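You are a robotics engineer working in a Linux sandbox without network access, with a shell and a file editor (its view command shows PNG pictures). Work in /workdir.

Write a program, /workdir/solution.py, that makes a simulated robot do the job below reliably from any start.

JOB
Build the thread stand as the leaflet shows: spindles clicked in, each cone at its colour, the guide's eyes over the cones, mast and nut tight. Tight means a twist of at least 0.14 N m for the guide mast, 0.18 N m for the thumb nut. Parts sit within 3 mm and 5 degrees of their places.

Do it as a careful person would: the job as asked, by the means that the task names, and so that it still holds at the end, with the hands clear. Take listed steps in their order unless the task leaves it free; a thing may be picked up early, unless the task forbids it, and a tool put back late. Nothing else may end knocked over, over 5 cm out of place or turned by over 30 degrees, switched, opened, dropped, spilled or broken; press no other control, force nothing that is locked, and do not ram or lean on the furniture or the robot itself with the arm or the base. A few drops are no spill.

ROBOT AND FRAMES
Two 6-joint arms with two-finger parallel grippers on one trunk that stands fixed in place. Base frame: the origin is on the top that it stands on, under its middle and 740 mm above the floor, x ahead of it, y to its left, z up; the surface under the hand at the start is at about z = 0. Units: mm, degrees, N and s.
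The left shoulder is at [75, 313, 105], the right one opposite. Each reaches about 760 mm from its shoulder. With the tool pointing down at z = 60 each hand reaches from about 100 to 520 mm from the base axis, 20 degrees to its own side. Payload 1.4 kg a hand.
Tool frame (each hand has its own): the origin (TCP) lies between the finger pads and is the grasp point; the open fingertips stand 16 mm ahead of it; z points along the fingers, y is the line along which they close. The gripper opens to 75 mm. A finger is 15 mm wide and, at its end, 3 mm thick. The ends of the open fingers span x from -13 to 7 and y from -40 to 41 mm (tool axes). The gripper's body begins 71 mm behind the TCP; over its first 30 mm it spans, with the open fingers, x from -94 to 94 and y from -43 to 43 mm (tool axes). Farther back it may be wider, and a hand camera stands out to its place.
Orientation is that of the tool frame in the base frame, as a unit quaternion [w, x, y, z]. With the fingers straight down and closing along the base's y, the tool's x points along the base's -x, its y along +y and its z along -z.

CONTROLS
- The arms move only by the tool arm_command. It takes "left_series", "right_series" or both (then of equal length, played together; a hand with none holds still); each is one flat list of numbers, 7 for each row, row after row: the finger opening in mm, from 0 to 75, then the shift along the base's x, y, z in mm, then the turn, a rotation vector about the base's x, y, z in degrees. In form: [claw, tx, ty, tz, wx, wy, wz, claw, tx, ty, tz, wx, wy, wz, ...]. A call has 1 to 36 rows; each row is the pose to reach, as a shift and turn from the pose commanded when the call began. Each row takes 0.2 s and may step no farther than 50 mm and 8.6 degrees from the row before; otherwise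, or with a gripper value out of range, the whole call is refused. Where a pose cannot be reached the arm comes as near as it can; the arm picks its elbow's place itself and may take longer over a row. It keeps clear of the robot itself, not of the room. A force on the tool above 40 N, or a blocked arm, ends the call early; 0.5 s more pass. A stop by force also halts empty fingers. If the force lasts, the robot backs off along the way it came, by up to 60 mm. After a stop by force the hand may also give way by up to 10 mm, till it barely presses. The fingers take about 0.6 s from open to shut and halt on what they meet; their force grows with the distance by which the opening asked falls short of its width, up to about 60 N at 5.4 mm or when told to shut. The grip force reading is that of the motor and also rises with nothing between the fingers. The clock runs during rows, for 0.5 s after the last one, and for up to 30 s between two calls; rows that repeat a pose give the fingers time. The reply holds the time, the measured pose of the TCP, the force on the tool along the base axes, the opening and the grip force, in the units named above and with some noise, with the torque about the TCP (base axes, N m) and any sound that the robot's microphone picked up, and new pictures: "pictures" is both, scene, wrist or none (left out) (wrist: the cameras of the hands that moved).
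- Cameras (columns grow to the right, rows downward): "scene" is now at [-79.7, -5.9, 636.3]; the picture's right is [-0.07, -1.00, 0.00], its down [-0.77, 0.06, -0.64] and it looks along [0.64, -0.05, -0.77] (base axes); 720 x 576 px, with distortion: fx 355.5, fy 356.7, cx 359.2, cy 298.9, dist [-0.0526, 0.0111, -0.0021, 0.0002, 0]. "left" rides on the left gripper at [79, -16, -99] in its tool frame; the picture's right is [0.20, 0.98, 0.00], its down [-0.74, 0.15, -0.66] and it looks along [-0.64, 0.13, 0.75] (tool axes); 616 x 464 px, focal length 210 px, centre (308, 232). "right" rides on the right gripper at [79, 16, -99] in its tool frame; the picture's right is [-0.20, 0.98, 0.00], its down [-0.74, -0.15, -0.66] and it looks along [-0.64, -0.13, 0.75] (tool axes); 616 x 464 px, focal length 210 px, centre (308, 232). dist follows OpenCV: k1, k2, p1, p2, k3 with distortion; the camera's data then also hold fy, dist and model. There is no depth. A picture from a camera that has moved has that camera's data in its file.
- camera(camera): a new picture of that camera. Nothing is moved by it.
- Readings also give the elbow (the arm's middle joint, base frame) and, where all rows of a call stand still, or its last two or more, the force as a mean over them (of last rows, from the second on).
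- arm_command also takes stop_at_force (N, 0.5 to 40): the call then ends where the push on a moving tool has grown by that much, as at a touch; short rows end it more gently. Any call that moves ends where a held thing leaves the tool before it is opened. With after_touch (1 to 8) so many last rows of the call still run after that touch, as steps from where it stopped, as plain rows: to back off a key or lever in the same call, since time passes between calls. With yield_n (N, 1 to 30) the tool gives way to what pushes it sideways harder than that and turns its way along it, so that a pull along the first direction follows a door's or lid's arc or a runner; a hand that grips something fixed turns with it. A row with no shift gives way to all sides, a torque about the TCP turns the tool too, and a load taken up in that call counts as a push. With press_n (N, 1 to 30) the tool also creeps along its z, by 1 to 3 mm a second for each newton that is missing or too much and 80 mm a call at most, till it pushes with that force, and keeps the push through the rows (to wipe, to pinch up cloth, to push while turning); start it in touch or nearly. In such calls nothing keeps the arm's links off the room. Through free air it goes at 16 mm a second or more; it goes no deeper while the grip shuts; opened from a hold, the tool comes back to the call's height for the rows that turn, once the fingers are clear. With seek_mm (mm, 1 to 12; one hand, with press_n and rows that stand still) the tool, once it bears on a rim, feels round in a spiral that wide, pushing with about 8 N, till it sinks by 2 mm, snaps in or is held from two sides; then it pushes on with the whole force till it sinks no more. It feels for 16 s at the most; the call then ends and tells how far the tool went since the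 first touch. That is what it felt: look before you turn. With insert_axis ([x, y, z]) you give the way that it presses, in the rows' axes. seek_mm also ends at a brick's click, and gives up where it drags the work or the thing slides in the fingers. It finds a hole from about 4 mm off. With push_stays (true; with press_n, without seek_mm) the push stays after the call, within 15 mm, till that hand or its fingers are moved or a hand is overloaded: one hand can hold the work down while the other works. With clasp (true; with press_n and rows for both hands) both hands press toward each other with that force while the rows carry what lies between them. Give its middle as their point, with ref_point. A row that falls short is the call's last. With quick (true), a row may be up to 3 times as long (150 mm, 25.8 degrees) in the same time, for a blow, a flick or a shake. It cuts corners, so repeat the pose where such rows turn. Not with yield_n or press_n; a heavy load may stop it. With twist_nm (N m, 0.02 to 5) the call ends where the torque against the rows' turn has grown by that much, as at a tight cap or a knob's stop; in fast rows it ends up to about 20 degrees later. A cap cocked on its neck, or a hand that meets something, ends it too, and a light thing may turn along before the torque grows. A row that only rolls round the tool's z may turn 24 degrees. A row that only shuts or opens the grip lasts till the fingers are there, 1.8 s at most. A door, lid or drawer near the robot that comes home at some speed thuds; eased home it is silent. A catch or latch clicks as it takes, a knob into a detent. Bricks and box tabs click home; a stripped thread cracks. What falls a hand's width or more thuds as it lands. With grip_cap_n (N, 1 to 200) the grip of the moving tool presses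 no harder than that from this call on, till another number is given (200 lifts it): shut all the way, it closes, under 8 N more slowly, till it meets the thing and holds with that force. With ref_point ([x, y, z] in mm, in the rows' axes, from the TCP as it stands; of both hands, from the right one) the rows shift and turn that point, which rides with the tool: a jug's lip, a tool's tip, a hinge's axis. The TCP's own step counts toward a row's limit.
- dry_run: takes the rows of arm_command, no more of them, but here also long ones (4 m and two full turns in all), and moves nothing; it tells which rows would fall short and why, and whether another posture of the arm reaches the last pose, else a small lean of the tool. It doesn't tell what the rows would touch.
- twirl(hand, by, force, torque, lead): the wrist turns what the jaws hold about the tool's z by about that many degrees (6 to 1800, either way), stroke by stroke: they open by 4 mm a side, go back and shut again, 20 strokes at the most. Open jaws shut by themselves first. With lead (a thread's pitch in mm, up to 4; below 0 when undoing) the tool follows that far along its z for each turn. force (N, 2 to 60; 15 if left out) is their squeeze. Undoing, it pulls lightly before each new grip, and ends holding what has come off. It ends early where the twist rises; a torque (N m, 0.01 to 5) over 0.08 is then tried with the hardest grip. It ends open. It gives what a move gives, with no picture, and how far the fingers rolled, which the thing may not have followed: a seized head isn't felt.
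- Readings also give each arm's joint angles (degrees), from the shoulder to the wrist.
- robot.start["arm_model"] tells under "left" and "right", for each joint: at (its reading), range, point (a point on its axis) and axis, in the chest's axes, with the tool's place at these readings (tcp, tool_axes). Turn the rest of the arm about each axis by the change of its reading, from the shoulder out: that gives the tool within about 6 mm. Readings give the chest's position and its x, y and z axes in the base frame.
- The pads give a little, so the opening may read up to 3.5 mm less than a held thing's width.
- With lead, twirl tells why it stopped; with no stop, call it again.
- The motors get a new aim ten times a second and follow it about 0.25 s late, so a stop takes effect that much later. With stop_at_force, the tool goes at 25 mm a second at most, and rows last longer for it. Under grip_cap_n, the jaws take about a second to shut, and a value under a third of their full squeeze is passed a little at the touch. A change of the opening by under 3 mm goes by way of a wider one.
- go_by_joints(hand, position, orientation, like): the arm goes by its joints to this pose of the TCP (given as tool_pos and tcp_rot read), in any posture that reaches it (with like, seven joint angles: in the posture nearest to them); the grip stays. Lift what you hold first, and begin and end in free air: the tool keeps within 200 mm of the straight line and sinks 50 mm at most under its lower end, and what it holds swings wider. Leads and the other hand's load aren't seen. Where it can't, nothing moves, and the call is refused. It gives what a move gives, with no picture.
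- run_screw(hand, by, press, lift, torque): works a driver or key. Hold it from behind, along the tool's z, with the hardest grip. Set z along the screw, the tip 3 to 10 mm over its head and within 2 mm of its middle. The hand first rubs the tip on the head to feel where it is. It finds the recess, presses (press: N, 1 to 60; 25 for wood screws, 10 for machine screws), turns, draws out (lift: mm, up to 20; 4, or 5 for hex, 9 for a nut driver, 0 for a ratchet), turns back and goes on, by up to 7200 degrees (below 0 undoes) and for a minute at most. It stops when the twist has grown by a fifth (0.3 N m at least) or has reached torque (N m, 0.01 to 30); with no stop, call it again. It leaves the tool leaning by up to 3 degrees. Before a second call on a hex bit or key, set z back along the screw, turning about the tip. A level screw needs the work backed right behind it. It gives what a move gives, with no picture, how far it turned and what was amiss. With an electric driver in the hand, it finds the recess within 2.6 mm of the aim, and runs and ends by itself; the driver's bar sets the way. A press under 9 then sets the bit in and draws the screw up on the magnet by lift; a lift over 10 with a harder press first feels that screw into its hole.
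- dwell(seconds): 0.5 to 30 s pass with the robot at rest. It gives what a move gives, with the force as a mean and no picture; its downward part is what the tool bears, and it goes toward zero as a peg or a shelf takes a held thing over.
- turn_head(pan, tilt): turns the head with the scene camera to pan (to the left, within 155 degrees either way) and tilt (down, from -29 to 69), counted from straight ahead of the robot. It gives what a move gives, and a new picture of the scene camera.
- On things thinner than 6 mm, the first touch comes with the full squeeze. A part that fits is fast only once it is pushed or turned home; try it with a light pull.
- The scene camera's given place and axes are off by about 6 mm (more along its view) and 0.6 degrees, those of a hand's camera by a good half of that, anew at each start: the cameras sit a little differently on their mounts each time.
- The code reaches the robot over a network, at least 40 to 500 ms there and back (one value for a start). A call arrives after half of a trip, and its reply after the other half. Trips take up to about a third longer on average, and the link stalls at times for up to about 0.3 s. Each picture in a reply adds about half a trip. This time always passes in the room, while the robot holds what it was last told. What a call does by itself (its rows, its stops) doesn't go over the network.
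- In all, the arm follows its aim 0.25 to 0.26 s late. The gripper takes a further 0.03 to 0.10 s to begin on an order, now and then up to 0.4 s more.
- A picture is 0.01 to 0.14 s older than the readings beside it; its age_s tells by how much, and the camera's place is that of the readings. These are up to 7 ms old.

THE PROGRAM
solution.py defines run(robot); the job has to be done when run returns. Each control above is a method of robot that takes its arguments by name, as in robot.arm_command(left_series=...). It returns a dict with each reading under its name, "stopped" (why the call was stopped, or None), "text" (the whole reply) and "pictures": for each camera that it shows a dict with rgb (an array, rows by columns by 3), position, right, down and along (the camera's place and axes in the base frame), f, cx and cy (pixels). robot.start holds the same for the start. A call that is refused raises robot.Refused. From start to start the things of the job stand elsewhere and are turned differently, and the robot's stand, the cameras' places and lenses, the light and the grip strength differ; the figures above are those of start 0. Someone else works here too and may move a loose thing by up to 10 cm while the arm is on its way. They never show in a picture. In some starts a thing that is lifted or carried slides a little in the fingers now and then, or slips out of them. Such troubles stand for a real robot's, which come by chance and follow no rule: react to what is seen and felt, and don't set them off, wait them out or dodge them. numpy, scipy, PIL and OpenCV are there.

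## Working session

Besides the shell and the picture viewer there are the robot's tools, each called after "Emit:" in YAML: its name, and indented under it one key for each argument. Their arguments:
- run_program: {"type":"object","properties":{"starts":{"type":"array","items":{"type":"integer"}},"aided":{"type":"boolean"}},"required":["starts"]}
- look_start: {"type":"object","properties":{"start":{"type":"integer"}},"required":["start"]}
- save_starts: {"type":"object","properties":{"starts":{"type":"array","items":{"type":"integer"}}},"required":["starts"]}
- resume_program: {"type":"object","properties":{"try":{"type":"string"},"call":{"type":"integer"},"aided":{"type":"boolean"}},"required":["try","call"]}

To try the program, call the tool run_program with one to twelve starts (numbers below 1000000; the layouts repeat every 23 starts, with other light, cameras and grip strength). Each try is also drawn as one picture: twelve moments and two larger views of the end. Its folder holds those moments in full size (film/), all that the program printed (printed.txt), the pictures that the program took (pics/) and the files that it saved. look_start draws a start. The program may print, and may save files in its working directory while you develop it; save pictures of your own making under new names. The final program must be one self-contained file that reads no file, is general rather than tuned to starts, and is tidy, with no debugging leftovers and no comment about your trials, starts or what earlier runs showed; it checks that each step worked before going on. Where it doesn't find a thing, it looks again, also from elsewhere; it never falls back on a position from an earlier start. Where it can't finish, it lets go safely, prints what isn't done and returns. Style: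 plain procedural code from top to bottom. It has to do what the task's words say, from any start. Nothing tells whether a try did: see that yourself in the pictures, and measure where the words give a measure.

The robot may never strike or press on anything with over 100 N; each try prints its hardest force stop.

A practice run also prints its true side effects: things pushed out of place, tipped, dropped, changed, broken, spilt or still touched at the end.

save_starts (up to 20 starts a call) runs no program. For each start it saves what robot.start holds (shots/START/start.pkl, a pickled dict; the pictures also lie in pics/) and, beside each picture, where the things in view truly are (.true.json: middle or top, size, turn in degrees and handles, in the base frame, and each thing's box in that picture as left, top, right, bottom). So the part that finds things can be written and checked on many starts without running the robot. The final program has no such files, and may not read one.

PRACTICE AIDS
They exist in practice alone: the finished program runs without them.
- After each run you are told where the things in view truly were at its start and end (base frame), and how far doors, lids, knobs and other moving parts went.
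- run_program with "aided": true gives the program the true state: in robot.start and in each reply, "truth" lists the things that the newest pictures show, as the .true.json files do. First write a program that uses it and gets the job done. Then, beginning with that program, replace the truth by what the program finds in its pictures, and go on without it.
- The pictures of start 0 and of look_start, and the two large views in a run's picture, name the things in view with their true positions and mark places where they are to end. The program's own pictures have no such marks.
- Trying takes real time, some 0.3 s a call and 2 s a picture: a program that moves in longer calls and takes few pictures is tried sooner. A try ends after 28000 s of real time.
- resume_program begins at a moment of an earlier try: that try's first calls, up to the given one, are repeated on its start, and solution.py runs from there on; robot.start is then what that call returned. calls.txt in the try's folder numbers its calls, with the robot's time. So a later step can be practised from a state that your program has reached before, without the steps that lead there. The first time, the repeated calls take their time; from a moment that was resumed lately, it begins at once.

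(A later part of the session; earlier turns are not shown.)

```bash
cd /workdir; cat src/p7*.py src/p9*.py
```

```text
# ------------------------------------------------------------------ choosing how to hold a part

GRIPS = {
    "mast": dict(height=155, width=28, opening=54, depth=4, rise=60, tilt=45),
    "spindle": dict(height=84, width=12, opening=34, depth=6, rise=50, tilt=25),
    "pad": dict(height=8, width=56, opening=75, depth=0, rise=35, tilt=30),
    "adapter": dict(height=9, width=35, opening=58, depth=0, rise=50, tilt=30),
    "guide": dict(height=10, width=31.5, opening=52, depth=1, rise=35, tilt=35),
    "nut": dict(height=18, width=30, opening=54, depth=2, rise=40, tilt=45),
    **{colour: dict(height=80, width=44, opening=68, depth=4, rise=55, tilt=35) for colour in COLOURS},
}
RELEASE_LEANS_DEG = {"mast": [0, 91], "spindle": [90, 60], "pad": [0], "adapter": [0, 99, 120], "guide": [0, 55],
                     "nut": [0, 90, 102], **{colour: [0, 94.5] for colour in COLOURS}}
SPINS = np.arange(0, 360, 15) * DEG
QUARTERS = np.arange(4) * np.pi / 2
NO_PLAN = dict(cost=np.inf)


def spun(pose, angle):
    return pose[0], pose[1] @ rot_z(angle)


def fallen(name):
    return lean(part_pose(name)) > 30 * DEG


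def grips_for(kind, all_round=False):
    """Poses of the tool in the frame of a part that it grips, each with what speaks against it.

    For a part that has fallen over they go all round it, and there are shallower ones.
    """
    usual, found = GRIPS[kind], []
    for tilt in range(-180, 180, 5) if all_round else range(-40, 81, 10):
        for depth in {usual["depth"], 0} if all_round and kind in ("spindle", "nut") else [usual["depth"]]:
            for spin in (-15, 0, 15) if kind == "guide" else [0]:
                axes = tool_axes(spin * DEG, tilt * DEG)
                grip = usual["height"] * UP - axes @ [1.5 - 0.7 * depth, 0, 11.5 - depth], axes
                if gaps_to(placed(grip, BODY_BALLS), (FRUSTA[kind], []))[:-1].min() > 4:
                    found.append((grip, min(((tilt - usual["tilt"]) / 30) ** 2, 5) + 0.3 * (usual["depth"] - depth)))
    return found


def stance_cost(hand, pose, opening, rise, world, leeway=0.0):
    """How awkward and tight a tool pose is, with the way straight up from it; infinite where it won't do even with some leeway.

    A pose at which a grip has failed before costs more.
    """
    palm = pose[0] - pose[1] @ TOOL - SHOULDER[hand]
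    if norm(palm[:2]) < 60 or joint_margin(inverse(hand, pose)) < -8 * DEG:
        return np.inf
    stops = [joints_for(hand, raised(pose, height)) for height in (rise, 0)]
    margin = min(map(joint_margin, stops))
    if margin < (1.5 - 0.5 * leeway) * DEG or abs(stops[1][0]) > 115 * DEG:
        return np.inf
    balls = [arm_balls(hand, joints, opening) for joints in np.linspace(*stops, int(rise / 70) + 2)]
    body = gaps_to(np.vstack([group for groups in balls for group in groups[1:4]]), world)
    if body.min() < 4 - leeway:
        return np.inf
    body = np.r_[body, upper_arm_room(balls[-1][0], world), min(self_room(hand, joints, opening) for joints in stops)]
    fingers = gaps_to(np.vstack([groups[4] for groups in balls]), world)
    if min(body.min() - 4, fingers.min() + 2, fingers[:len(world[0])].min() - 0.5) < -leeway:
        return np.inf
    failures = sum(norm(place - pose[0]) < 15 and norm(axes - pose[1]) < 0.5 for place, axes in ARMS[hand]["failed"])
    return (8 * np.exp(-body / 8).sum() + 4 * np.exp(-fingers[:len(world[0])] / 4).sum() + 3 * np.exp(-margin / (6 * DEG))
            + 0.4 * (stops[1][4] ** 2 + stops[1][5] ** 2) + 2 * np.exp((60 - norm(palm[:2])) / 15) + 2 * failures)


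def best_spin(hand, pose, grip, spins, opening, rise, world, leeway=0.0):
    """The cheapest stance at a part in this pose, of those spun round its axis in which the fingers close level: cost and spin."""
    tools = [(chain(spun(pose, spin), grip), spin) for spin in spins]
    return min([(stance_cost(hand, tool, opening, rise, world, leeway) + 10 * abs(tool[1][2, 1]), spin) for tool, spin in tools
                if abs(tool[1][2, 1]) < 0.15 and tool[1][2, 2] < 0.1], default=(np.inf, 0.0))


def seat_on(base, place, entry=0.0, stop=0.0, axes=np.eye(3)):
    """A place on the plate or, with None, the table. A part meets its pin or hole at the height entry and is let go at stop."""
    return dict(base=base, pose=(np.array(place, float), axes), entry=entry, stop=stop, fast=False)


def seat_pose(seat, height=0.0, spin=0.0):
    return raised(spun(chain(frame_of(seat["base"]), seat["pose"]), spin), height)


def place_cost(hand, kind, grip, seat, world, leeway=0.0):
    """The cost of setting a part that is so gripped on a seat, and the spin that the part is to have there."""
    return best_spin(hand, seat_pose(seat, seat["stop"]), grip, QUARTERS if kind == "guide" and seat["base"] else SPINS,
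                     GRIPS[kind]["width"] + 14, max(seat["entry"] - seat["stop"] + 15, GRIPS[kind]["rise"] - 10), world, leeway)


def endings(kind, seat, grips, world):
    """For each hand and grip, the plan to set a part that is already so held on a seat."""
    return [dict(hand=hand, grip=grip, seat=seat,
                 cost=against * (1 if seat["base"] else 0.2) + place_cost(hand, kind, grip, seat, world)[0])
            for hand in SIDE for grip, against in grips]


def best_pick(name, pose, plans, world, best=NO_PLAN):
    """The cheapest of these plans once the part's being picked up at a pose is counted in, if it beats the best so far."""
    kind = PARTS[name]["kind"]
    for plan in sorted(plans, key=lambda plan: plan["cost"]):
        if plan["cost"] < best["cost"]:
            cost, spin = best_spin(plan["hand"], pose, plan["grip"], QUARTERS if kind == "guide" else SPINS,
                                   GRIPS[kind]["opening"], GRIPS[kind]["rise"], world)
            if plan["cost"] + cost < best["cost"]:
                best = dict(plan, name=name, cost=plan["cost"] + cost, grip=chain((np.zeros(3), rot_z(spin)), plan["grip"]))
    return best


def stopovers(name, leans_deg, *near):
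    """Seats at some roomy spots on the table, well apart, the nearest to these points first."""
    kind, world = PARTS[name]["kind"], surroundings(name)
    size = max(norm(SKIN[kind][:, :2], axis=1).max(), MIDDLE[kind][2] * any(leans_deg))
    grid, spots = np.mgrid[130:480:20, -440:560:20, 0:1].reshape(3, -1).T.astype(float), []
    room = np.array([gaps_to(np.r_[place + 5 * UP, size][None], world)[:-1].min() for place in grid])
    reach = np.min([norm((grid - SHOULDER[hand])[:, :2], axis=1) for hand in SIDE], 0)
    rank = sum(norm(grid - point, axis=1) for point in near) + 8 * np.maximum(70 - room, 0) + 3 * np.maximum(250 - reach, 0)
    for index in np.argsort(rank):
        if room[index] > 22 and all(norm(grid[index] - spot) > 100 for spot in spots):
            spots.append(grid[index])
    poses = [standing_on(kind, spot, rot_z(yaw * DEG) @ rot_y(lean_deg * DEG)) for lean_deg in leans_deg
             for spot in spots[:4 if lean_deg else 7] for yaw in range(0, 360, 60 if lean_deg else 360)]
    return [seat_on(None, place, axes=axes) for place, axes in poses]


def relay(name, seat, grips, best):
    """The first move of the cheapest way to a seat by up to three stopovers, if that beats the best plan so far."""
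    kind, pose, world = PARTS[name]["kind"], part_pose(name), surroundings(name)
    leans_deg = RELEASE_LEANS_DEG[kind][:None if fallen(name) or kind == "spindle" else 1]
    stops, onward = stopovers(name, leans_deg, pose[0], seat_pose(seat)[0]), endings(kind, seat, grips, world)
    for count in range(3):
        if best["cost"] < 9 + 10 * count:
            break
        plans = onward
        for stop in stops:
            rest = resting(kind, stop["pose"])
            cost = best_pick(name, rest, plans, world, best)["cost"] + 4 + 10 * abs(lean(rest) - lean(stop["pose"]))
            if cost < best["cost"]:
                stop["endings"] = stop.get("endings") or endings(kind, stop, grips, world)
                onward = [dict(new, cost=new["cost"] + cost) if new["cost"] + cost < old["cost"] else old
                          for old, new in zip(onward, stop["endings"])]
        best = best_pick(name, pose, onward, world, best)
    return best


def next_move(names, seat):
    """The plan for one of these like parts: straight to the seat, or first to a handier place or posture on the table."""
    kind, best = PARTS[names[0]]["kind"], NO_PLAN
    grips = grips_for(kind, any(map(fallen, names)))
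    plans = endings(kind, seat, grips, surroundings(*names[:len(names) == 1]))
    for name in names:
        best = best_pick(name, part_pose(name), plans, surroundings(name), best)
    for count, name in enumerate(names):
        if best["cost"] > 9 + 6 * count:
            best = relay(name, seat, grips_for(kind, fallen(name) or kind == "spindle"), best)
    return best


def hardest_first(seats):
    """Orders pairs of kind and seat so that the ones which their neighbours would hinder most come first."""
    frusta, boxes = surroundings()

    def cost(kind, seat):
        world = np.vstack([frusta_at(other, seat_pose(place)) for other, place in seats if place is not seat] + [frusta]), boxes
        return min(plan["cost"] for plan in endings(kind, seat, grips_for(kind), world))
    return sorted(seats, key=lambda pair: -cost(*pair)) if len(seats) > 1 else seats


# ------------------------------------------------------------------ the job

STEPS = ("mast", "spindles", "felt pads", "adapters", "cones", "guide", "thumb nut")


def available(kind):
    """The parts of a kind that are at hand, after a search for any that are missing and a close look at any in doubt."""
    names = [name for name in PART_KINDS if PART_KINDS[name] == kind and PARTS.get(name, {}).get("holder") != "plate"]
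    for _ in range(4):
        wanted = set(names + ["rack"] * (kind == "spindle")) & set(missing())
        if wanted or PARTS["plate"]["misses"]:
            survey()
            seek(sorted(wanted))
        unsure = [name for name, part in PARTS.items() if part["unsure"]]
        for name in unsure:
            examine(name)
        if all(name in PARTS for name in unsure):
            break
    return [name for name in names if name in PARTS and not {name, PARTS[name]["holder"]} & set(missing())]


def fetch(kind, seat):
    """Gets a part of this kind into a hand so that it can be set on the seat, if need be by way of handier places."""
    glance()
    for _ in range(6):
        names, plan = available(kind), NO_PLAN
        strays = [name for name in names if name in LOST or fallen(name)]
        for choice in (strays, [name for name in names if name not in strays]):
            if choice and plan is NO_PLAN:
                plan = next_move(choice, seat)
        if plan is NO_PLAN:
            raise Trouble(f"there is no way to get hold of the {kind}" if names else f"no {kind} is to be found")
        dbg("PLAN", plan["name"], plan["hand"], plan["cost"], np.arctan2(-plan["grip"][1][2, 0], -plan["grip"][1][2, 2]) / DEG, part_pose(plan["name"])[0], plan["seat"]["pose"][0])
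        pick(plan["hand"], plan["name"], plan["grip"])
        if plan["seat"] is seat:
            return
        set_down(plan["hand"], plan["name"], plan["seat"])
    raise Trouble(f"the {kind} can't be brought to its place")


def regrasp(name, seat):
    """Takes hold again of a part that is on its seat's pin or in its hole."""
    kind, world = PARTS[name]["kind"], surroundings(name)
    plan = best_pick(name, part_pose(name), endings(kind, dict(seat, entry=0), grips_for(kind), world), world)
    if plan is NO_PLAN:
        raise Trouble(f"there is no way to get hold of the {kind} again")
    dbg("REGRASP", name, plan["hand"], plan["cost"])
    grasp(plan["hand"], name, plan["grip"])


def put_aside(hand, name):
    """Sets the held part down nearby, in the first posture that the grip on it allows."""
    kind, grip, world = PARTS[name]["kind"], invert(own_pose(name)), surroundings(name)
    for lean_deg in RELEASE_LEANS_DEG[kind] + [lean(part_pose(name)) / DEG]:
        for stop in stopovers(name, [lean_deg], part_pose(name)[0]):
            if place_cost(hand, kind, grip, stop, world)[0] < 20:
                return set_down(hand, name, stop)
    raise Trouble(f"there is no place to set the {kind} down")


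def free_hands(kind, seat, keep=False):
    """Lets go of all after a step has gone wrong; only with keep, a part that is still well held stays in its hand."""
    for hand, arm in ARMS.items():
        name = held_by(hand)
        if name:
            set_grip(hand, 0)
        if name and name == occupant(kind, seat):
            hand_over(name, "plate")
        elif name and arm["gap"] < 4:
            forget(name)
            snap(hand), snap("scene")  # dbg
        elif name and not keep:
            put_aside(hand, name)
        if not held_by(hand) and not parked(hand):
            let_go(hand, kind)


def recover(kind, seat, keep):
    """Frees the hands and looks where everything is. A part that was lost at its seat may have dropped into place."""
    free_hands(kind, seat, keep)
    if not any(map(held_by, SIDE)):
        glance()
        name = occupant(kind, seat) or next((name for name, spot in LOST.items() if name not in PARTS and PART_KINDS[name] == kind
                                             and norm((spot - seat_pose(seat)[0])[:2]) < 30), None)
        if name and not PARTS["plate"]["misses"]:
            inspect(name, seat)
        survey()


def install(kind, seat, fasten):
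    """Puts a part of this kind in its place unless one sits well there, and tries again after anything that goes wrong."""
    troubles = []
    for attempt in range(12):
        keep_state(f"{kind} {seat['pose'][0]}")
        try:
            if attempt - 1 in troubles:
                recover(kind, seat, keep=len(troubles) % 2)
            name = occupant(kind, seat)
            if name and (seat["fast"] or fasten is slide_on) and sits_well(name, seat, min(2 + 0.15 * attempt, 3)):
                return
            if name:
                regrasp(name, seat)
            elif not any(map(held_by, SIDE)):
                fetch(kind, seat)
                ROBOT["heard"] = ""
            hand = next(filter(held_by, SIDE))
            if not name:
                name = held_by(hand)
                insert(hand, name, seat)
            fasten(hand, name, seat)
            inspect(name, seat, hand)
        except Trouble as trouble:
            print(f"Trying again, as {trouble}.")
            dbg("TROUBLE", trouble)
            troubles.append(attempt)
    persist(free_hands, kind, seat)
    raise Trouble(f"the {kind} could not be put in its place")


def persist(action, *arguments):
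    """Does something, and begins it anew a few times if it goes wrong."""
    for _ in range(3):
        try:
            return action(*arguments)
        except Trouble as trouble:
            print(f"Trying again, as {trouble}.")
            dbg("TROUBLE", trouble)
    return action(*arguments)


def leaflet():
    """For each of STEPS, the kinds of its parts with their seats, and the way to fasten them."""
    return [([("mast", seat_on("plate", 0 * UP, 13))], screw_on),
            ([("spindle", seat_on("plate", hole - PIN * UP, PIN)) for hole in HOLES], click_in),
            ([("pad", seat_on("plate", hole, 95, 32)) for hole in HOLES], slide_on),
            ([("adapter", seat_on("plate", hole + 10 * UP, 85, 22)) for hole in HOLES], slide_on),
            ([(colour, seat_on("plate", hole + 10 * UP, 85)) for colour, hole in zip(PARTS["plate"]["colours"], HOLES)], slide_on),
            ([("guide", seat_on("plate", 165 * UP, 26))], slide_on),
            ([("nut", seat_on("plate", 181 * UP, 10))], screw_on)]


def run(robot):
    start_belief()
    start_arms(robot)
    undone = list(STEPS)
    try:
        for hand in SIDE:
            persist(park_high, hand)
        persist(survey)
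        for hand in SIDE:
            persist(calibrate, hand)
        dbg("missing", missing())
        persist(seek, [name for name in missing() if name not in PARTS])
        for seats, fasten in leaflet():
            for kind, seat in hardest_first(seats) + seats:
                install(kind, seat, fasten)
            print(f"Done: {undone.pop(0)}.")
    except Trouble as trouble:
        print(f"Stopped, as {trouble}. Not done: {', '.join(undone)}.")
    try:
        for hand in SIDE:
            if not held_by(hand):
                persist(park, hand)
    except Trouble as trouble:
        print(f"An arm is not parked, as {trouble}.")
    look("scene")  # dbg
```

```bash
cd /workdir; cat src/p8*.py; ls dev
```

```text
# ------------------------------------------------------------------ picking up

def miss_of(pose, goal):
    """The shift and turn from a pose to a goal."""
    return np.r_[goal[0] - pose[0], turn_vector(goal[1] @ pose[1].T)]


def height_over(name, seat):
    return (part_pose(name)[0] - seat_pose(seat)[0])[2]


def off_axis(name, seat):
    return norm((part_pose(name)[0] - seat_pose(seat)[0])[:2])


def aligned(name, seat, height):
    """The pose at a height over a seat that a part reaches with the least spin."""
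    spin = heading(seat_pose(seat)[1].T @ part_pose(name)[1])
    return seat_pose(seat, height, spin - wrap(spin, np.pi / 2) * (name == "guide" and seat["base"] == "plate"))


def settle(hand, pose_of, goal, spread, tries=7):
    """Nudges the arm until a pose that rides with the tool is within a spread of its goal. Returns the distance left."""
    allowed = np.diag(1 / spread)
    for count in range(tries):
        miss = miss_of(pose_of(), goal)
        dbg("   miss", miss[:3], miss[3:] / DEG)
        if norm(allowed @ miss) < 1 + 0.2 * max(count - 2, 0):
            break
        nudge(hand, pose_of()[0], miss, allowed)
    return norm(pose_of()[0] - goal[0])


def shift(hand, goal, speed, learn=True):
    follow(hand, straight(hand, goal, speed), learn)


def confirm(hand, name, reach, *also):
    """Looks whether a part is still where it was, and searches the same picture for those that are not."""
    holder, view = PARTS[name]["holder"], look(hand, *also, name, reach=reach)
    absent = [other for other, seen in view["seen"].items() if seen is False]
    gone = holder != "plate" and PARTS[name]["misses"] > (2 if holder == "rack" else 0)
    if gone:
        forget(name)
    find_missing(view, absent)
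    if gone:
        EMPTY_SPOTS.append(LOST[name])
    if gone or set(also) & set(absent):
        raise Trouble(f"the {PART_KINDS[name]} is not where it was")


def shut_on(hand, kind, force=200):
    set_grip(hand, 0, force)
    if abs(ARMS[hand]["gap"] + 1.5 - GRIPS[kind]["width"]) > 5:
        raise Trouble(f"the fingers missed the {kind}")


def note_grasp(hand, name):
    """The part now rides with the hand, and the shut fingers have centred it between them."""
    def pinched():
        return chain(own_pose(name), (GRIPS[PARTS[name]["kind"]]["height"] * UP, np.eye(3)))
    hand_over(name, hand)
    doubt(name, about(pinched()[0] - own_pose(name)[0], np.r_[0.7, 2.5, 0.7, np.array([2, 1.2, 2]) * DEG]))
    rates, (place, axes) = sensitivity(pinched, [name]), pinched()
    rows = np.array([rates[1], np.cross(axes[:, 2], [0, 1, 0]) @ rates[3:]])
    information = np.diag(1 / np.array([0.3, 0.4 * DEG]) ** 2)
    fuse(rows, information, -information @ [place[1], axes[1, 2]])
    PARTS[name]["misses"] = 0


def grasp(hand, name, grip):
    """Goes to a part, makes sure that it is there, and shuts the fingers on it."""
    kind, arm, rise = PARTS[name]["kind"], ARMS[hand], GRIPS[PARTS[name]["kind"]]["rise"]

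    def aim(height=0.0):
        return raised(chain(part_pose(name), grip), height)
    arm["failed"].append(aim())
    park(OTHER[hand])
    arm["grip"] = GRIPS[kind]["opening"]
    travel(hand, joints_for(hand, aim(rise)))
    confirm(hand, name, 280, *filter(None, [PARTS[name]["holder"]]))
    if stance_cost(hand, aim(), arm["grip"], 0, surroundings(name), 4) == np.inf:
        raise Trouble(f"something is in the way to the {kind}")
    if norm(miss_of(tool_pose(hand), aim())[:2]) > 8:
        shift(hand, aim(rise - 10), 0.3)
    shift(hand, aim(3), 0.3)
    confirm(hand, name, 0)
    if settle(hand, lambda: tool_pose(hand), aim(), pose_spread(1.2, 1.2, 1.5, 4)) > 5:
        raise Trouble(f"the fingers don't get to the {kind}")
    shut_on(hand, kind)
    dbg("gap", arm["gap"], miss_of(tool_pose(hand), aim())[:3])
    arm["failed"].pop()
    note_grasp(hand, name)


def check_hold(hand, *also):
    """Makes sure that the part is still in the fingers, and sees how it lies there. Returns the view."""
    name = held_by(hand)
    before = own_pose(name)  # dbg
    if ARMS[hand]["gap"] + 1.5 < 0.7 * GRIPS[PART_KINDS[name]]["width"]:
        raise Trouble(f"the {PART_KINDS[name]} has slipped")
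    view = look(hand, name, *also, reach=0)
    if not view["seen"][name]:
        measure(view, name, 0.55, 3.5 * looseness(name))
    dbg("  held", ARMS[hand]["gap"], PARTS[name]["misses"], miss_of(before, own_pose(name)) / np.r_[1, 1, 1, DEG, DEG, DEG])
    if PARTS[name]["misses"] > 2:
        raise Trouble(f"the {PART_KINDS[name]} has shifted in the fingers")
    if view["seen"].get("plate") is False:
        raise Trouble("the base plate is not where it was")
    return view


def draw_out(hand, name):
    """Draws a gripped spindle straight out of its hole, and makes sure that the rack stays behind."""
    hole, rack = seat_on("rack", RACK_HOLES[name] - PIN * UP), part_pose("rack")
    dbg("  draw", lean(part_pose(name)) / DEG, miss_of(part_pose(name), aligned(name, hole, 0))[:3])
    if lean(part_pose(name)) > 1.2 * DEG:
        settle(hand, lambda: part_pose(name), aligned(name, hole, 1), pose_spread(1.2, 3, 0.9, 10), 3)
    start = tool_pose(hand)
    shift(hand, raised(start, 26), 0.15)
    measure(check_hold(hand), "rack", loose=about(rack[1] @ RACK_HOLES[name], pose_spread(3, 15, 4, 2)))
    dbg("  drawn", height_over(name, hole), miss_of(rack, part_pose("rack")) / np.r_[1, 1, 1, DEG, DEG, DEG], PARTS["rack"]["misses"])
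    if height_over(name, hole) < PIN and seat_pose(hole, PIN)[0][2] > RACK_TOP + 8:
        shift(hand, start, 0.15)
        hand_over(name, "rack")
        note_found("rack", rack, [])
        raise Trouble("the rack came up with the spindle")


def pick(hand, name, grip):
    from_rack = name in racked()
    grasp(hand, name, grip)
    if from_rack:
        draw_out(hand, name)
    else:
        shift(hand, raised(tool_pose(hand), GRIPS[PARTS[name]["kind"]]["rise"]), 0.3)
        check_hold(hand)


# ------------------------------------------------------------------ setting down

PLAY = {"mast": 1.4, "spindle": 1.5, "pad": 1.6, "adapter": 1.6, "guide": 1.0, "nut": 1.2, **{colour: 3.5 for colour in COLOURS}}
AIMS = np.vstack([np.zeros(3), 1.4 * SAMPLES[:300, :3] * [1, 1, 0], -1.4 * SAMPLES[:300, :3] * [1, 1, 0]])


def carrying(hand, goal):
    """The tool's pose that brings the held part to a pose."""
    return chain(goal, invert(own_pose(held_by(hand))))


def occupant(kind, seat):
    """The part of this kind that is already on the seat's pin or in its hole, if any."""
    for name, part in PARTS.items():
        started = part["holder"] in SIDE and height_over(name, seat) < seat["entry"] - 2.5
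        if part["kind"] == kind and off_axis(name, seat) < 12 and (started or part["holder"] == "plate"):
            return name
    return None


def bring_over(hand, name, seat):
    """Carries the held part over its seat. Returns the spin that it is to have there."""
    cost, spin = place_cost(hand, PARTS[name]["kind"], invert(own_pose(name)), seat, surroundings(name), 3)
    if cost == np.inf:
        raise Trouble(f"the {PARTS[name]['kind']} is held so that it can't be set in place")
    travel(hand, joints_for(hand, carrying(hand, seat_pose(seat, seat["entry"] + 15, spin))))
    return spin


def mouth_of(seat, spin, stack):
    """The pose in which a part meets its hole, or the tip of the pin that stands among the parts of this stack."""
    place, axes = seat_pose(seat, seat["entry"], spin)
    for foot, pin in (part_pose(name) for name in stack if PARTS[name]["kind"] in ("mast", "spindle")):
        place = foot + pin[:, 2] * (place - foot)[2]
    return place, axes


def try_entry(hand, name, goal, stack):
    """Pushes the held part gently down from a pose at the mouth of its seat, and tells whether it has gone in."""
    enough, play = 3.7 if name == "nut" else 5.2, PLAY[PART_KINDS[name]]
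    for push in (8, 11) if name == "mast" else (8, 11, 14):
        shift(hand, carrying(hand, raised(goal, -push)), 0.08, learn=False)
        miss = miss_of(part_pose(name), goal)
        dbg("  lowered", -miss[:3], ARMS[hand]["force"])
        if miss[2] > enough:
            check_hold(hand, "plate", *stack)
            miss = miss_of(part_pose(name), goal)
            dbg("  seen at", -miss[:3], lean(part_pose(name)) / DEG)
            if miss[2] > enough - 0.8 and norm(miss[:2]) < 3.5 + play:
                return True
        if miss[2] < (3 if norm(miss[:2]) > 1 + play else 1.5):
            break
    return False


def insert(hand, name, seat):
    """Brings the held part to its seat and starts it in the hole or on the pin.

    Each time that it stays on the rim, that spot becomes unlikely, and the likeliest one left is tried.
    """
    kind, spin, odds = PARTS[name]["kind"], bring_over(hand, name, seat), np.ones(len(AIMS))
    spread = (pose_spread(0.6, 2.5, 1.5, 1.5) if kind == "guide" else pose_spread(2.2, 6, 4, 20) if kind in COLOURS else
              pose_spread(0.9, 3, 2, 10) if kind in ("pad", "adapter") else pose_spread(0.6, 2.5, 1, 10))
    stack = [other for other, part in PARTS.items() if part["holder"] == "plate" and off_axis(other, seat) < 10]
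    check_hold(hand, "plate", *stack)
    for attempt in range(12):
        chances = np.exp(-(norm(AIMS - AIMS[:, None], axis=2) / PLAY[kind]) ** 2) @ odds
        aim = AIMS[np.argmax(chances) if attempt else 0], np.eye(3)
        shift(hand, carrying(hand, raised(chain(aim, mouth_of(seat, spin, stack)), 4)), 0.2)
        check_hold(hand, "plate", *stack)
        goal = chain(aim, mouth_of(seat, spin, stack))
        dbg("  aim", aim[0][:2], (mouth_of(seat, spin, stack)[0] - seat_pose(seat)[0])[:2])
        settle(hand, lambda: part_pose(name), raised(goal, 3), spread)
        if try_entry(hand, name, goal, stack):
            return
        tried = part_pose(name)[0] - mouth_of(seat, spin, stack)[0]
        odds *= 1 - 0.8 * np.exp(-(norm((AIMS - tried)[:, :2], axis=1) / PLAY[kind]) ** 4)
    shift(hand, raised(tool_pose(hand), 15), 0.2)
    raise Trouble(f"the {kind} does not go on")


def withdraw(hand, height):
    joints = ARMS[hand]["joints"]
    follow(hand, paced(hand, [lifted(hand, joints, part) for part in np.linspace(0, height, 6)], 0.4))


def let_go(hand, kind):
    """Opens the fingers and draws them up, clear of a part of this kind."""
    set_grip(hand, max(min(GRIPS[kind]["width"] + 18, 75), ARMS[hand]["grip"]))
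    withdraw(hand, GRIPS[kind]["rise"])


def set_down(hand, name, seat):
    """Sets the held part on the table."""
    kind = PARTS[name]["kind"]
    bring_over(hand, name, seat)
    look(hand, name, reach=0)
    shift(hand, carrying(hand, aligned(name, seat, 5)), 0.2)
    settle(hand, lambda: part_pose(name), aligned(name, seat, 5), pose_spread(5, 2, 1.5, 10))
    shift(hand, carrying(hand, aligned(name, seat, -3)), 0.08, learn=False)
    set_part(name, kind, resting(kind, part_pose(name)), pose_spread(4, 0.1, 0.1, 3), pivot=MIDDLE[kind][2])
    let_go(hand, kind)
    confirm(hand, name, 220)


# ------------------------------------------------------------------ fastening

def press(hand, point, force):
    """Presses straight down at a point for a moment."""
    joints = ARMS[hand]["joints"]
    way = np.linalg.solve(jacobian(hand, joints, point), np.r_[-UP, 0, 0, 0])
    rest, push = joints + leads(hand, joints, way), pushing(hand, joints, point, -force * UP)
    play(hand, [rest + share * push for share in (0.2, 0.4, 0.6, 0.8, 1, 1)])
    dbg("  press", force, ARMS[hand]["force"], miss_of(pose_at(hand, joints), tool_pose(hand))[:3])
    relax(hand)


def click_in(hand, name, seat):
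    """Presses a spindle, harder and harder, until it is heard to click."""
    shift(hand, carrying(hand, aligned(name, seat, 0)), 0.08, learn=False)
    for force in (6, 9, 13, 18):
        press(hand, part_pose(name)[0], force)
        if "snap" in ROBOT["heard"] or "click" in ROBOT["heard"]:
            seat["fast"] = True
            hand_over(name, "plate")
            let_go(hand, "spindle")
            return
        check_hold(hand, "plate")
        if height_over(name, seat) > PIN - 4:
            break
    raise Trouble("the spindle does not click in")


def slide_on(hand, name, seat):
    """Takes a part down its pin, as far as there is room for the hand, and lets it go well centred."""
    shift(hand, carrying(hand, aligned(name, seat, max(seat["stop"] - 2, 3))), 0.17, learn=False)
    if not seat["stop"]:
        check_hold(hand, "plate")
        spread = pose_spread(1.5, 1.5, 2, 0.6) if name == "guide" else pose_spread(0.9, 1.5, 1.5, 10)
        settle(hand, lambda: part_pose(name), aligned(name, seat, 2), spread, 5)
    dbg("  down", miss_of(seat_pose(seat, seat["stop"]), part_pose(name))[:3], ARMS[hand]["force"])
    hand_over(name, "plate")
    let_go(hand, PARTS[name]["kind"])


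def holds_twist(hand, point):
    """Whether the gripped part stands firm against a steady clockwise twist well above the one asked for."""
    set_grip(hand, 0)
    joints = ARMS[hand]["joints"]
    way = np.linalg.solve(jacobian(hand, joints, point), np.r_[0, 0, 0, -UP])
    for torque in (0.35, 0.5, 0.65):
        rest, twist = joints + leads(hand, joints, way), pushing(hand, joints, point, 0 * UP, -torque * UP)
        play(hand, [rest + 0.7 * twist] + [rest + twist] * 3)
        dbg("  twist", torque, ARMS[hand]["torque"], ARMS[hand]["force"], miss_of(pose_at(hand, joints), tool_pose(hand))[5] / DEG)
        firm = ARMS[hand]["torque"][2] > 0.38
        if firm:
            break
    relax(hand)
    return firm


def screw_on(hand, name, seat):
    """Turns a part down its thread, stroke by stroke, until it is tight."""
    kind = PARTS[name]["kind"]
    shift(hand, carrying(hand, aligned(name, seat, max(height_over(name, seat) - 6, 0))), 0.08, learn=False)
    grip, middle = invert(own_pose(name)), bearing(hand, seat_pose(seat)[0])
    grip = chain((np.zeros(3), rot_z(np.arctan2(grip[1][0, 1], grip[1][1, 1]))), grip)
    set_part(name, kind, raised(seat["pose"], height_over(name, seat)), pose_spread(0.2, 1.5, 0.2, 0), "plate")

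    def joints_at(angle):
        return joints_for(hand, chain((part_pose(name)[0], rot_z(angle)), grip))

    def arc(end, speed):
        across = tool_pose(hand)[1][:, 1]
        now = middle + wrap(np.arctan2(-across[0], across[1]) - middle)
        return paced(hand, [joints_at(angle) for angle in np.linspace(now, end, 30)], speed)

    def end_of_arc(step):
        angle, world = middle, surroundings(name)
        while abs(angle - middle) < 80 * DEG and joint_margin(joints_at(angle + step)) > 5 * DEG and stance_cost(
                hand, pose_at(hand, joints_at(angle + step)), GRIPS[kind]["opening"], 0, world) < 9:
            angle += step
        return angle
    first, last, stops = end_of_arc(2 * DEG), end_of_arc(-2 * DEG), 0
    dbg("screw", height_over(name, seat), first / DEG, last / DEG)
    for stroke in range(45):
        shut_on(hand, kind, 30)
        place, path = part_pose(name)[0], arc(last, 0.6 if height_over(name, seat) < 1.8 else 0.9)
        commands = [command + pushing(hand, joints, place, -2 * UP) for command, joints in zip(led(hand, path), path)]
        stopped = play(hand, commands + [commands[-1], path[-1] + ARMS[hand]["ease"]], twist_nm=0.25)["stopped"]
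        dbg("  stroke", stroke, ARMS[hand]["torque"], miss_of(seat_pose(seat), chain(tool_pose(hand), invert(grip)))[:3], ARMS[hand]["gap"])
        stops = stops + 1 if stopped else 0
        tight = stopped and (holds_twist(hand, place) or stops > 2)
        set_grip(hand, GRIPS[kind]["width"] + 18)
        doubt(name, about(0 * UP, pose_spread(0, 0.7, 0, 0)))
        if stopped or stroke % 2 == 0:
            look(hand, *(["mast", "guide"] if kind == "nut" else []), name, "plate", reach=0)
            dbg("  height", height_over(name, seat))
        if tight and height_over(name, seat) < 2:
            seat["fast"] = True
            withdraw(hand, GRIPS[kind]["rise"])
            return
        if stops > 4:
            raise Trouble(f"the {kind} jams before it is down")
        follow(hand, arc(first, 1))
    raise Trouble(f"the {kind} does not get tight")


def sits_well(name, seat, limit):
    """Whether a part on the plate is within so many millimetres of its place, and the guide's eyes as well."""
    place, axes = own_pose(name)
    miss, askew = place - seat["pose"][0], abs(wrap(heading(axes), np.pi / 2)) * norm(HOLES[0]) * (name == "guide")
    return max(norm(miss[:2]), abs(miss[2]) - 0.7, askew) < limit and lean((place, axes)) < 3.5 * DEG


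def inspect(name, seat, hand=None):
    """Sees how a part sits that was let go on its pin or in its hole, and from other sides too where in doubt."""
    kind, seen = PART_KINDS[name], False
    spread = (pose_spread(0.2, 2, 0.4, 0) if kind in ("mast", "spindle", "nut") else
              pose_spread(2 if kind in COLOURS else 0.6, 3, 1, 3))
    set_part(name, kind, spun(seat["pose"], heading(own_pose(name)[1]) if name in PARTS else 0), spread, "plate")
    for aside in (0, 40, -40):
        view = (look(hand, "plate", name, reach=220) if hand and not aside else
                look_at(middle_of(kind, seat_pose(seat)), aside, 70, "plate", name))
        if view and (view["seen"][name] or measure(view, name, 0.6, about(0 * UP, pose_spread(1, seat["entry"] / 3, 4, 12)))):
            seen = True
        dbg("PLACED", name, seen, own_pose(name)[0] - seat["pose"][0], lean(own_pose(name)) / DEG, wrap(heading(own_pose(name)[1]), np.pi / 2) / DEG)
        if seen and sits_well(name, seat, 1.8):
            return
    if not seen and not seat["fast"] and (PARTS[name]["misses"] or not hand):
        forget(name)


OUT0.pkl
V0.pkl
an.py
an2.py
base0.py
build.sh
cal0.py
cal1.py
cal2.py
col.py
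crop.py
e1.py
e2.py
e3.py
e_dry.py
ed.py
f1.py
f2.py
fg.py
fr.py
head.py
held.py
ins.py
kp.py
lay.pkl
lg.sh
lib.py
ls_pics.py
nu.py
resid.py
resid.sh
resid2.py
rp.py
show.py
smoke.py
sn.py
snap_17_47.pkl
snap_17_48.pkl
snap_17_49.pkl
snap_17_52.pkl
snap_17_54.pkl
snap_17_55.pkl
snap_17_58.pkl
snap_17_59.pkl
snap_17_63.pkl
snap_17_65.pkl
snaps.py
t1.py
t10.py
t11.py
t2.py
t3.py
t4.py
t5.py
t6.py
t7.py
t8.py
t9.py
tm.py
wrap.py
x1.py
x2.py
x3.py
```

```bash
cd /workdir; cat dev/build.sh dev/head.py dev/wrap.py dev/ed.py dev/lg.sh dev/crop.py dev/lib.py
```

```text
#!/bin/bash
# build.sh [extra files...] : development build with the logging wrapper
cd /workdir; cat dev/head.py src/p*.py "$@" dev/wrap.py > solution.py; python3 -m py_compile solution.py && wc -l solution.py
import os as _os; _os.environ["OMP_NUM_THREADS"]=_os.environ["OPENBLAS_NUM_THREADS"]="1"


# ---- development wrapper (not part of the final program)
import pickle as _pickle, time as _time, os as _os, traceback as _tb, sys as _sys
np.set_printoptions(suppress=True, linewidth=170, precision=2)
cv2.setNumThreads(1)
_LOG = []
_NOTES = []
def dbg(*a):
    line = f"[{len(_LOG) - 1}] " + " ".join(f"{x:.2f}" if isinstance(x, float) else str(x) for x in a)
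    _NOTES.append(line)
    if _os.environ.get("ECHO"): print(line)
    elif not _os.environ.get("REPLAY"): open("dbg.txt", "a").write(line + "\n")
_STATE = ("BELIEF", "PARTS", "ARMS", "WOOD", "LOST", "EMPTY_SPOTS", "BOXES")
_CAP = 5400
_T0 = _time.time()
def keep_state(tag=""):
    dbg("STATE", tag)
    if not _os.environ.get("REPLAY"):
        _pickle.dump({k: globals()[k] for k in _STATE if k in globals()}, open(f"state_{len(_LOG) - 1}.pkl", "wb"))
        _pickle.dump(_LOG, open("log.pkl", "wb"))
def load_state(blob):
    for k, v in _pickle.loads(blob).items():
        globals()[k].clear()
        (globals()[k].extend if isinstance(v, list) else globals()[k].update)(v)
def _lite(r):
    r = dict(r)
    r["pictures"] = {c: {k: v for k, v in p.items() if k != "rgb"} for c, p in (r.get("pictures") or {}).items()}
    return r
class _Logged:
    def __init__(self, robot):
        self.robot, self.start, self.Refused = robot, robot.start, robot.Refused
        _LOG.append(dict(name="start", args={}, r=_lite(robot.start)))
    def __getattr__(self, name):
        def call(**k):
            t = _time.time()
            if t - _T0 > _CAP and not _os.environ.get("REPLAY"): raise RuntimeError("dev time cap")
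            f, who = _sys._getframe(1), []
            while f and f.f_code.co_name != "run": who.append(f.f_code.co_name); f = f.f_back
            e = dict(name=name, args=k, who=who[::-1], cpu=_time.process_time(), cmd={h: a.get("command") for h, a in ARMS.items()}, band={h: np.copy(a.get("band")) for h, a in ARMS.items()})
            try: r = getattr(self.robot, name)(**k)
            except self.Refused as x:
                _LOG.append(dict(e, r=None, refused=str(x))); dbg("REFUSED", name, str(x)[:200]); raise
            _LOG.append(dict(e, r=_lite(r), dt=_time.time() - t))
            if r.get("stopped"): dbg("STOPPED", r["stopped"])
            for line in r["text"].split("\n"):
                if not line.startswith(("clock", "left_", "right_", "chest", "head pan", "left joints", "right joints", "stop")) and name != "camera" and line.strip(): dbg("TEXT", line[:200])
            return r
        return call
_run = run
def run(robot):
    t = _time.time()
    try: _run(_Logged(robot))
    except Exception:
        dbg(_tb.format_exc()); print(_tb.format_exc()[-600:])
    finally:
        keep_state("end"); print("calls", len(_LOG), "cpu", round(_time.process_time()), "real", round(_time.time() - t))
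def resume(robot, path):
    load_state(open(path, "rb").read()); ROBOT["robot"] = robot; note_reply(robot.start)
def sub(f,a,b):
    import glob
    f=glob.glob(f'/workdir/src/{f}*')[0] if '/' not in f else f
    s=open(f).read(); assert s.count(a)==1,(f,s.count(a),a); open(f,'w').write(s.replace(a,b))
def setfn(f,name,text):
    import glob,re
    f=glob.glob(f'/workdir/src/{f}*')[0]; s=open(f).read()
    m=re.search(r'^def '+name+r'\(.*?(?=\n\n\n|\Z)',s,re.S|re.M); assert m,name
    open(f,'w').write(s[:m.start()]+text.strip('\n')+s[m.end():] if text else s[:m.start()]+s[m.end()+3:])
#!/bin/bash
# lg.sh RUN START LO HI [exclude regex]
f=$(printf "/workdir/runs/%03d_start$2/dbg.txt" $1)
awk -v lo=$3 -v hi=$4 '{n=substr($1,2)+0; if(n>=lo&&n<=hi)print}' $f | grep -v "${5:-miss \|travel\|STATE\|stroke\|height\|TEXT stop}" | tr -s ' ' | cut -c1-${W:-190}
"""crop.py mode scale x0 y0 x1 y1 cols RUN:START:i,j,k ... (fractions of the upright picture)"""
import sys,cv2,numpy as np
import rp
from show import tile
mode=sys.argv[1]; s=float(sys.argv[2]); x0,y0,x1,y1=map(float,sys.argv[3:7]); P=[]
def add(t,im):
    h,w=im.shape[:2]; im=np.ascontiguousarray(im[int(h*y0):int(h*y1),int(w*x0):int(w*x1)]); cv2.putText(im,t,(5,18),0,.6,(0,255,255),2); P.append(im)
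for a in sys.argv[8:]:
    f,want=a.rsplit(':',1); want=list(map(int,want.split(',')))
    if mode=='raw':
        L,F=rp.pics(rp.folder(f))
        for w in want:
            (i,c),p=max(((k,p) for k,p in F.items() if k[0]<=w),key=lambda x:x[0]); im=cv2.resize(cv2.imread(p),None,fx=s,fy=s,interpolation=cv2.INTER_CUBIC); add(f'{f}:{i}',im if c=='scene' else im[::-1,::-1])
    else: rp.replay(f,max(want),lambda G,i,v: add(f'{f}:{i}',rp.overlay(G,v,s=s)) if i in want else None)
cv2.imwrite('/workdir/v/a.jpg',tile(P,int(sys.argv[7])),[1,92])
import os,sys,glob,pickle,json,time
sys.path.insert(0,'/workdir/dev')
from show import tile
for _f in sorted(glob.glob('/workdir/src/p*.py')): exec(compile(open(_f).read(),_f,'exec'))
def dbg(*a):
    if os.environ.get("ECHO"): print(*a)
    NOTES.append(a)
NOTES=[]
np.set_printoptions(suppress=True,linewidth=190,precision=2)
def ortho(view,name,rgb,w=40,z0=-8,z1=None,s=6,draw=True):
    kind=PARTS[name]['kind'];pose=PARTS[name]['fit']['pose'] if PARTS[name].get('fit') else part_pose(name); eye=camera_pose(view)[0]
    z1=z1 or HEIGHT[kind]+8; c=pose[0]+pose[1][:,2]*(z0+z1)/2
    d=(c-eye)/norm(c-eye); u=np.cross(d,pose[1][:,2]);u/=norm(u); v=np.cross(u,d); hh=max((z1-z0)/2,w*.8)
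    a,b=np.meshgrid(np.arange(-w,w,1/s),np.arange(hh,-hh,-1/s))
    im=cv2.remap(np.ascontiguousarray(rgb[...,::-1]),np.float32(pixels_of(view,c+a[...,None]*u+b[...,None]*v)),None,cv2.INTER_CUBIC); im=(255*(im/255)**.7).astype(np.uint8)
    if draw:
      for X in outline(view,kind,pose,standing_frusta(name))[0]:
        r=X-eye; Y=eye+r*((c-eye)@d)/(r@d)-c; cv2.circle(im,(int((Y@u+w)*s+.5),int((hh-Y@v)*s+.5)),1,(255,0,255),-1)
    return im
def overlay(view,rgb,names=None,s=1):
    im=np.ascontiguousarray(rgb[...,::-1]).copy(); im[cv2.Canny(view['hidden'].astype(np.uint8)*255,50,100)>0]=(255,255,0); im=cv2.resize(im,None,fx=s,fy=s,interpolation=cv2.INTER_CUBIC)
    for n in names or PARTS:
        X=outline(view,PARTS[n]['kind'],part_pose(n),standing_frusta(n))[0]
        for u,v in ((pixels_of(view,X)+.5)*s).astype(int): im[v:v+1+(s>1),u:u+1+(s>1)]=(255,0,255)
    return im if view['camera']=='scene' else np.ascontiguousarray(im[::-1,::-1])
def report():
    sd=np.sqrt(np.diag(BELIEF['cov']))
    for h in SIDE:
        sc=np.r_[np.full(18,1/DEG),1,1,1,np.full(3,1/DEG),1,1,1,np.full(3,1/DEG)]; v=value(h)*sc; s=sd[BELIEF['slots'][h]]*sc
        print(h,'off',v[:6],'flex',v[7:11],'play',v[12:18],'seat',v[18:24],'foot',v[24:],'sd',s[18:21])
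    print('scene',value('scene')*np.r_[1,1,1,np.full(3,1/DEG)],'plate',part_pose('plate')[0],heading(part_pose('plate')[1])/DEG)
def load_at(f,i):
    """belief of the last saved state at or before call i"""
    import rp
    d=rp.folder(f); n=max(k for k in (int(x.split('_')[-1][:-4]) for x in glob.glob(d+'/state_*.pkl')) if k<=i); S=pickle.load(open(f'{d}/state_{n}.pkl','rb'))
    start_belief(); EMPTY_SPOTS.clear(); row=S.pop('RACK_HOLES',None)
    for k,v in S.items():
        if k in globals(): globals()[k].clear(); (globals()[k].extend if isinstance(v,list) else globals()[k].update)(v)
    if row is not None:
        for p in PARTS.values(): p['unsure']=False
        (m,ax),_=BOXES.pop('rack'); set_part('rack','rack',(np.r_[m[:2],RACK_TOP],ax),pose_spread(3,.1,.1,2))
        for s in RACK_HOLES:
            if not PARTS[s].get('handled'): set_part(s,'spindle',(RACK_HOLES[s]-PIN*UP,np.eye(3)),pose_spread(.3,.2,.2,0),'rack',PIN)
    global LOG,FILES,AT
    LOG,FILES=rp.pics(d); AT=n
def view_at(i):
    global AT
    for e in LOG[AT+1:i+1]:
        if e['r']: note_reply(e['r'])
    AT=i; c=next(iter(LOG[i]['r']['pictures'])); rgb=cv2.imread(FILES[i,c])[...,::-1]
    v=make_view(c,dict(LOG[i]['r']['pictures'][c],rgb=rgb)); v['raw']=rgb; return v
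def zoom(v,name,size=400,s=2):
    im=overlay(v,v['raw'],[name] if name in PARTS else ['plate'],s); c=pixels_of(v,middle_of(PART_KINDS[name],part_pose(name)) if name in PARTS else LOST[name])*s
    if v['camera']!='scene': c=np.array(im.shape[1::-1])-c
    return cv2.getRectSubPix(im,(size,size),tuple(map(float,np.clip(c,0,im.shape[1::-1]))))
```

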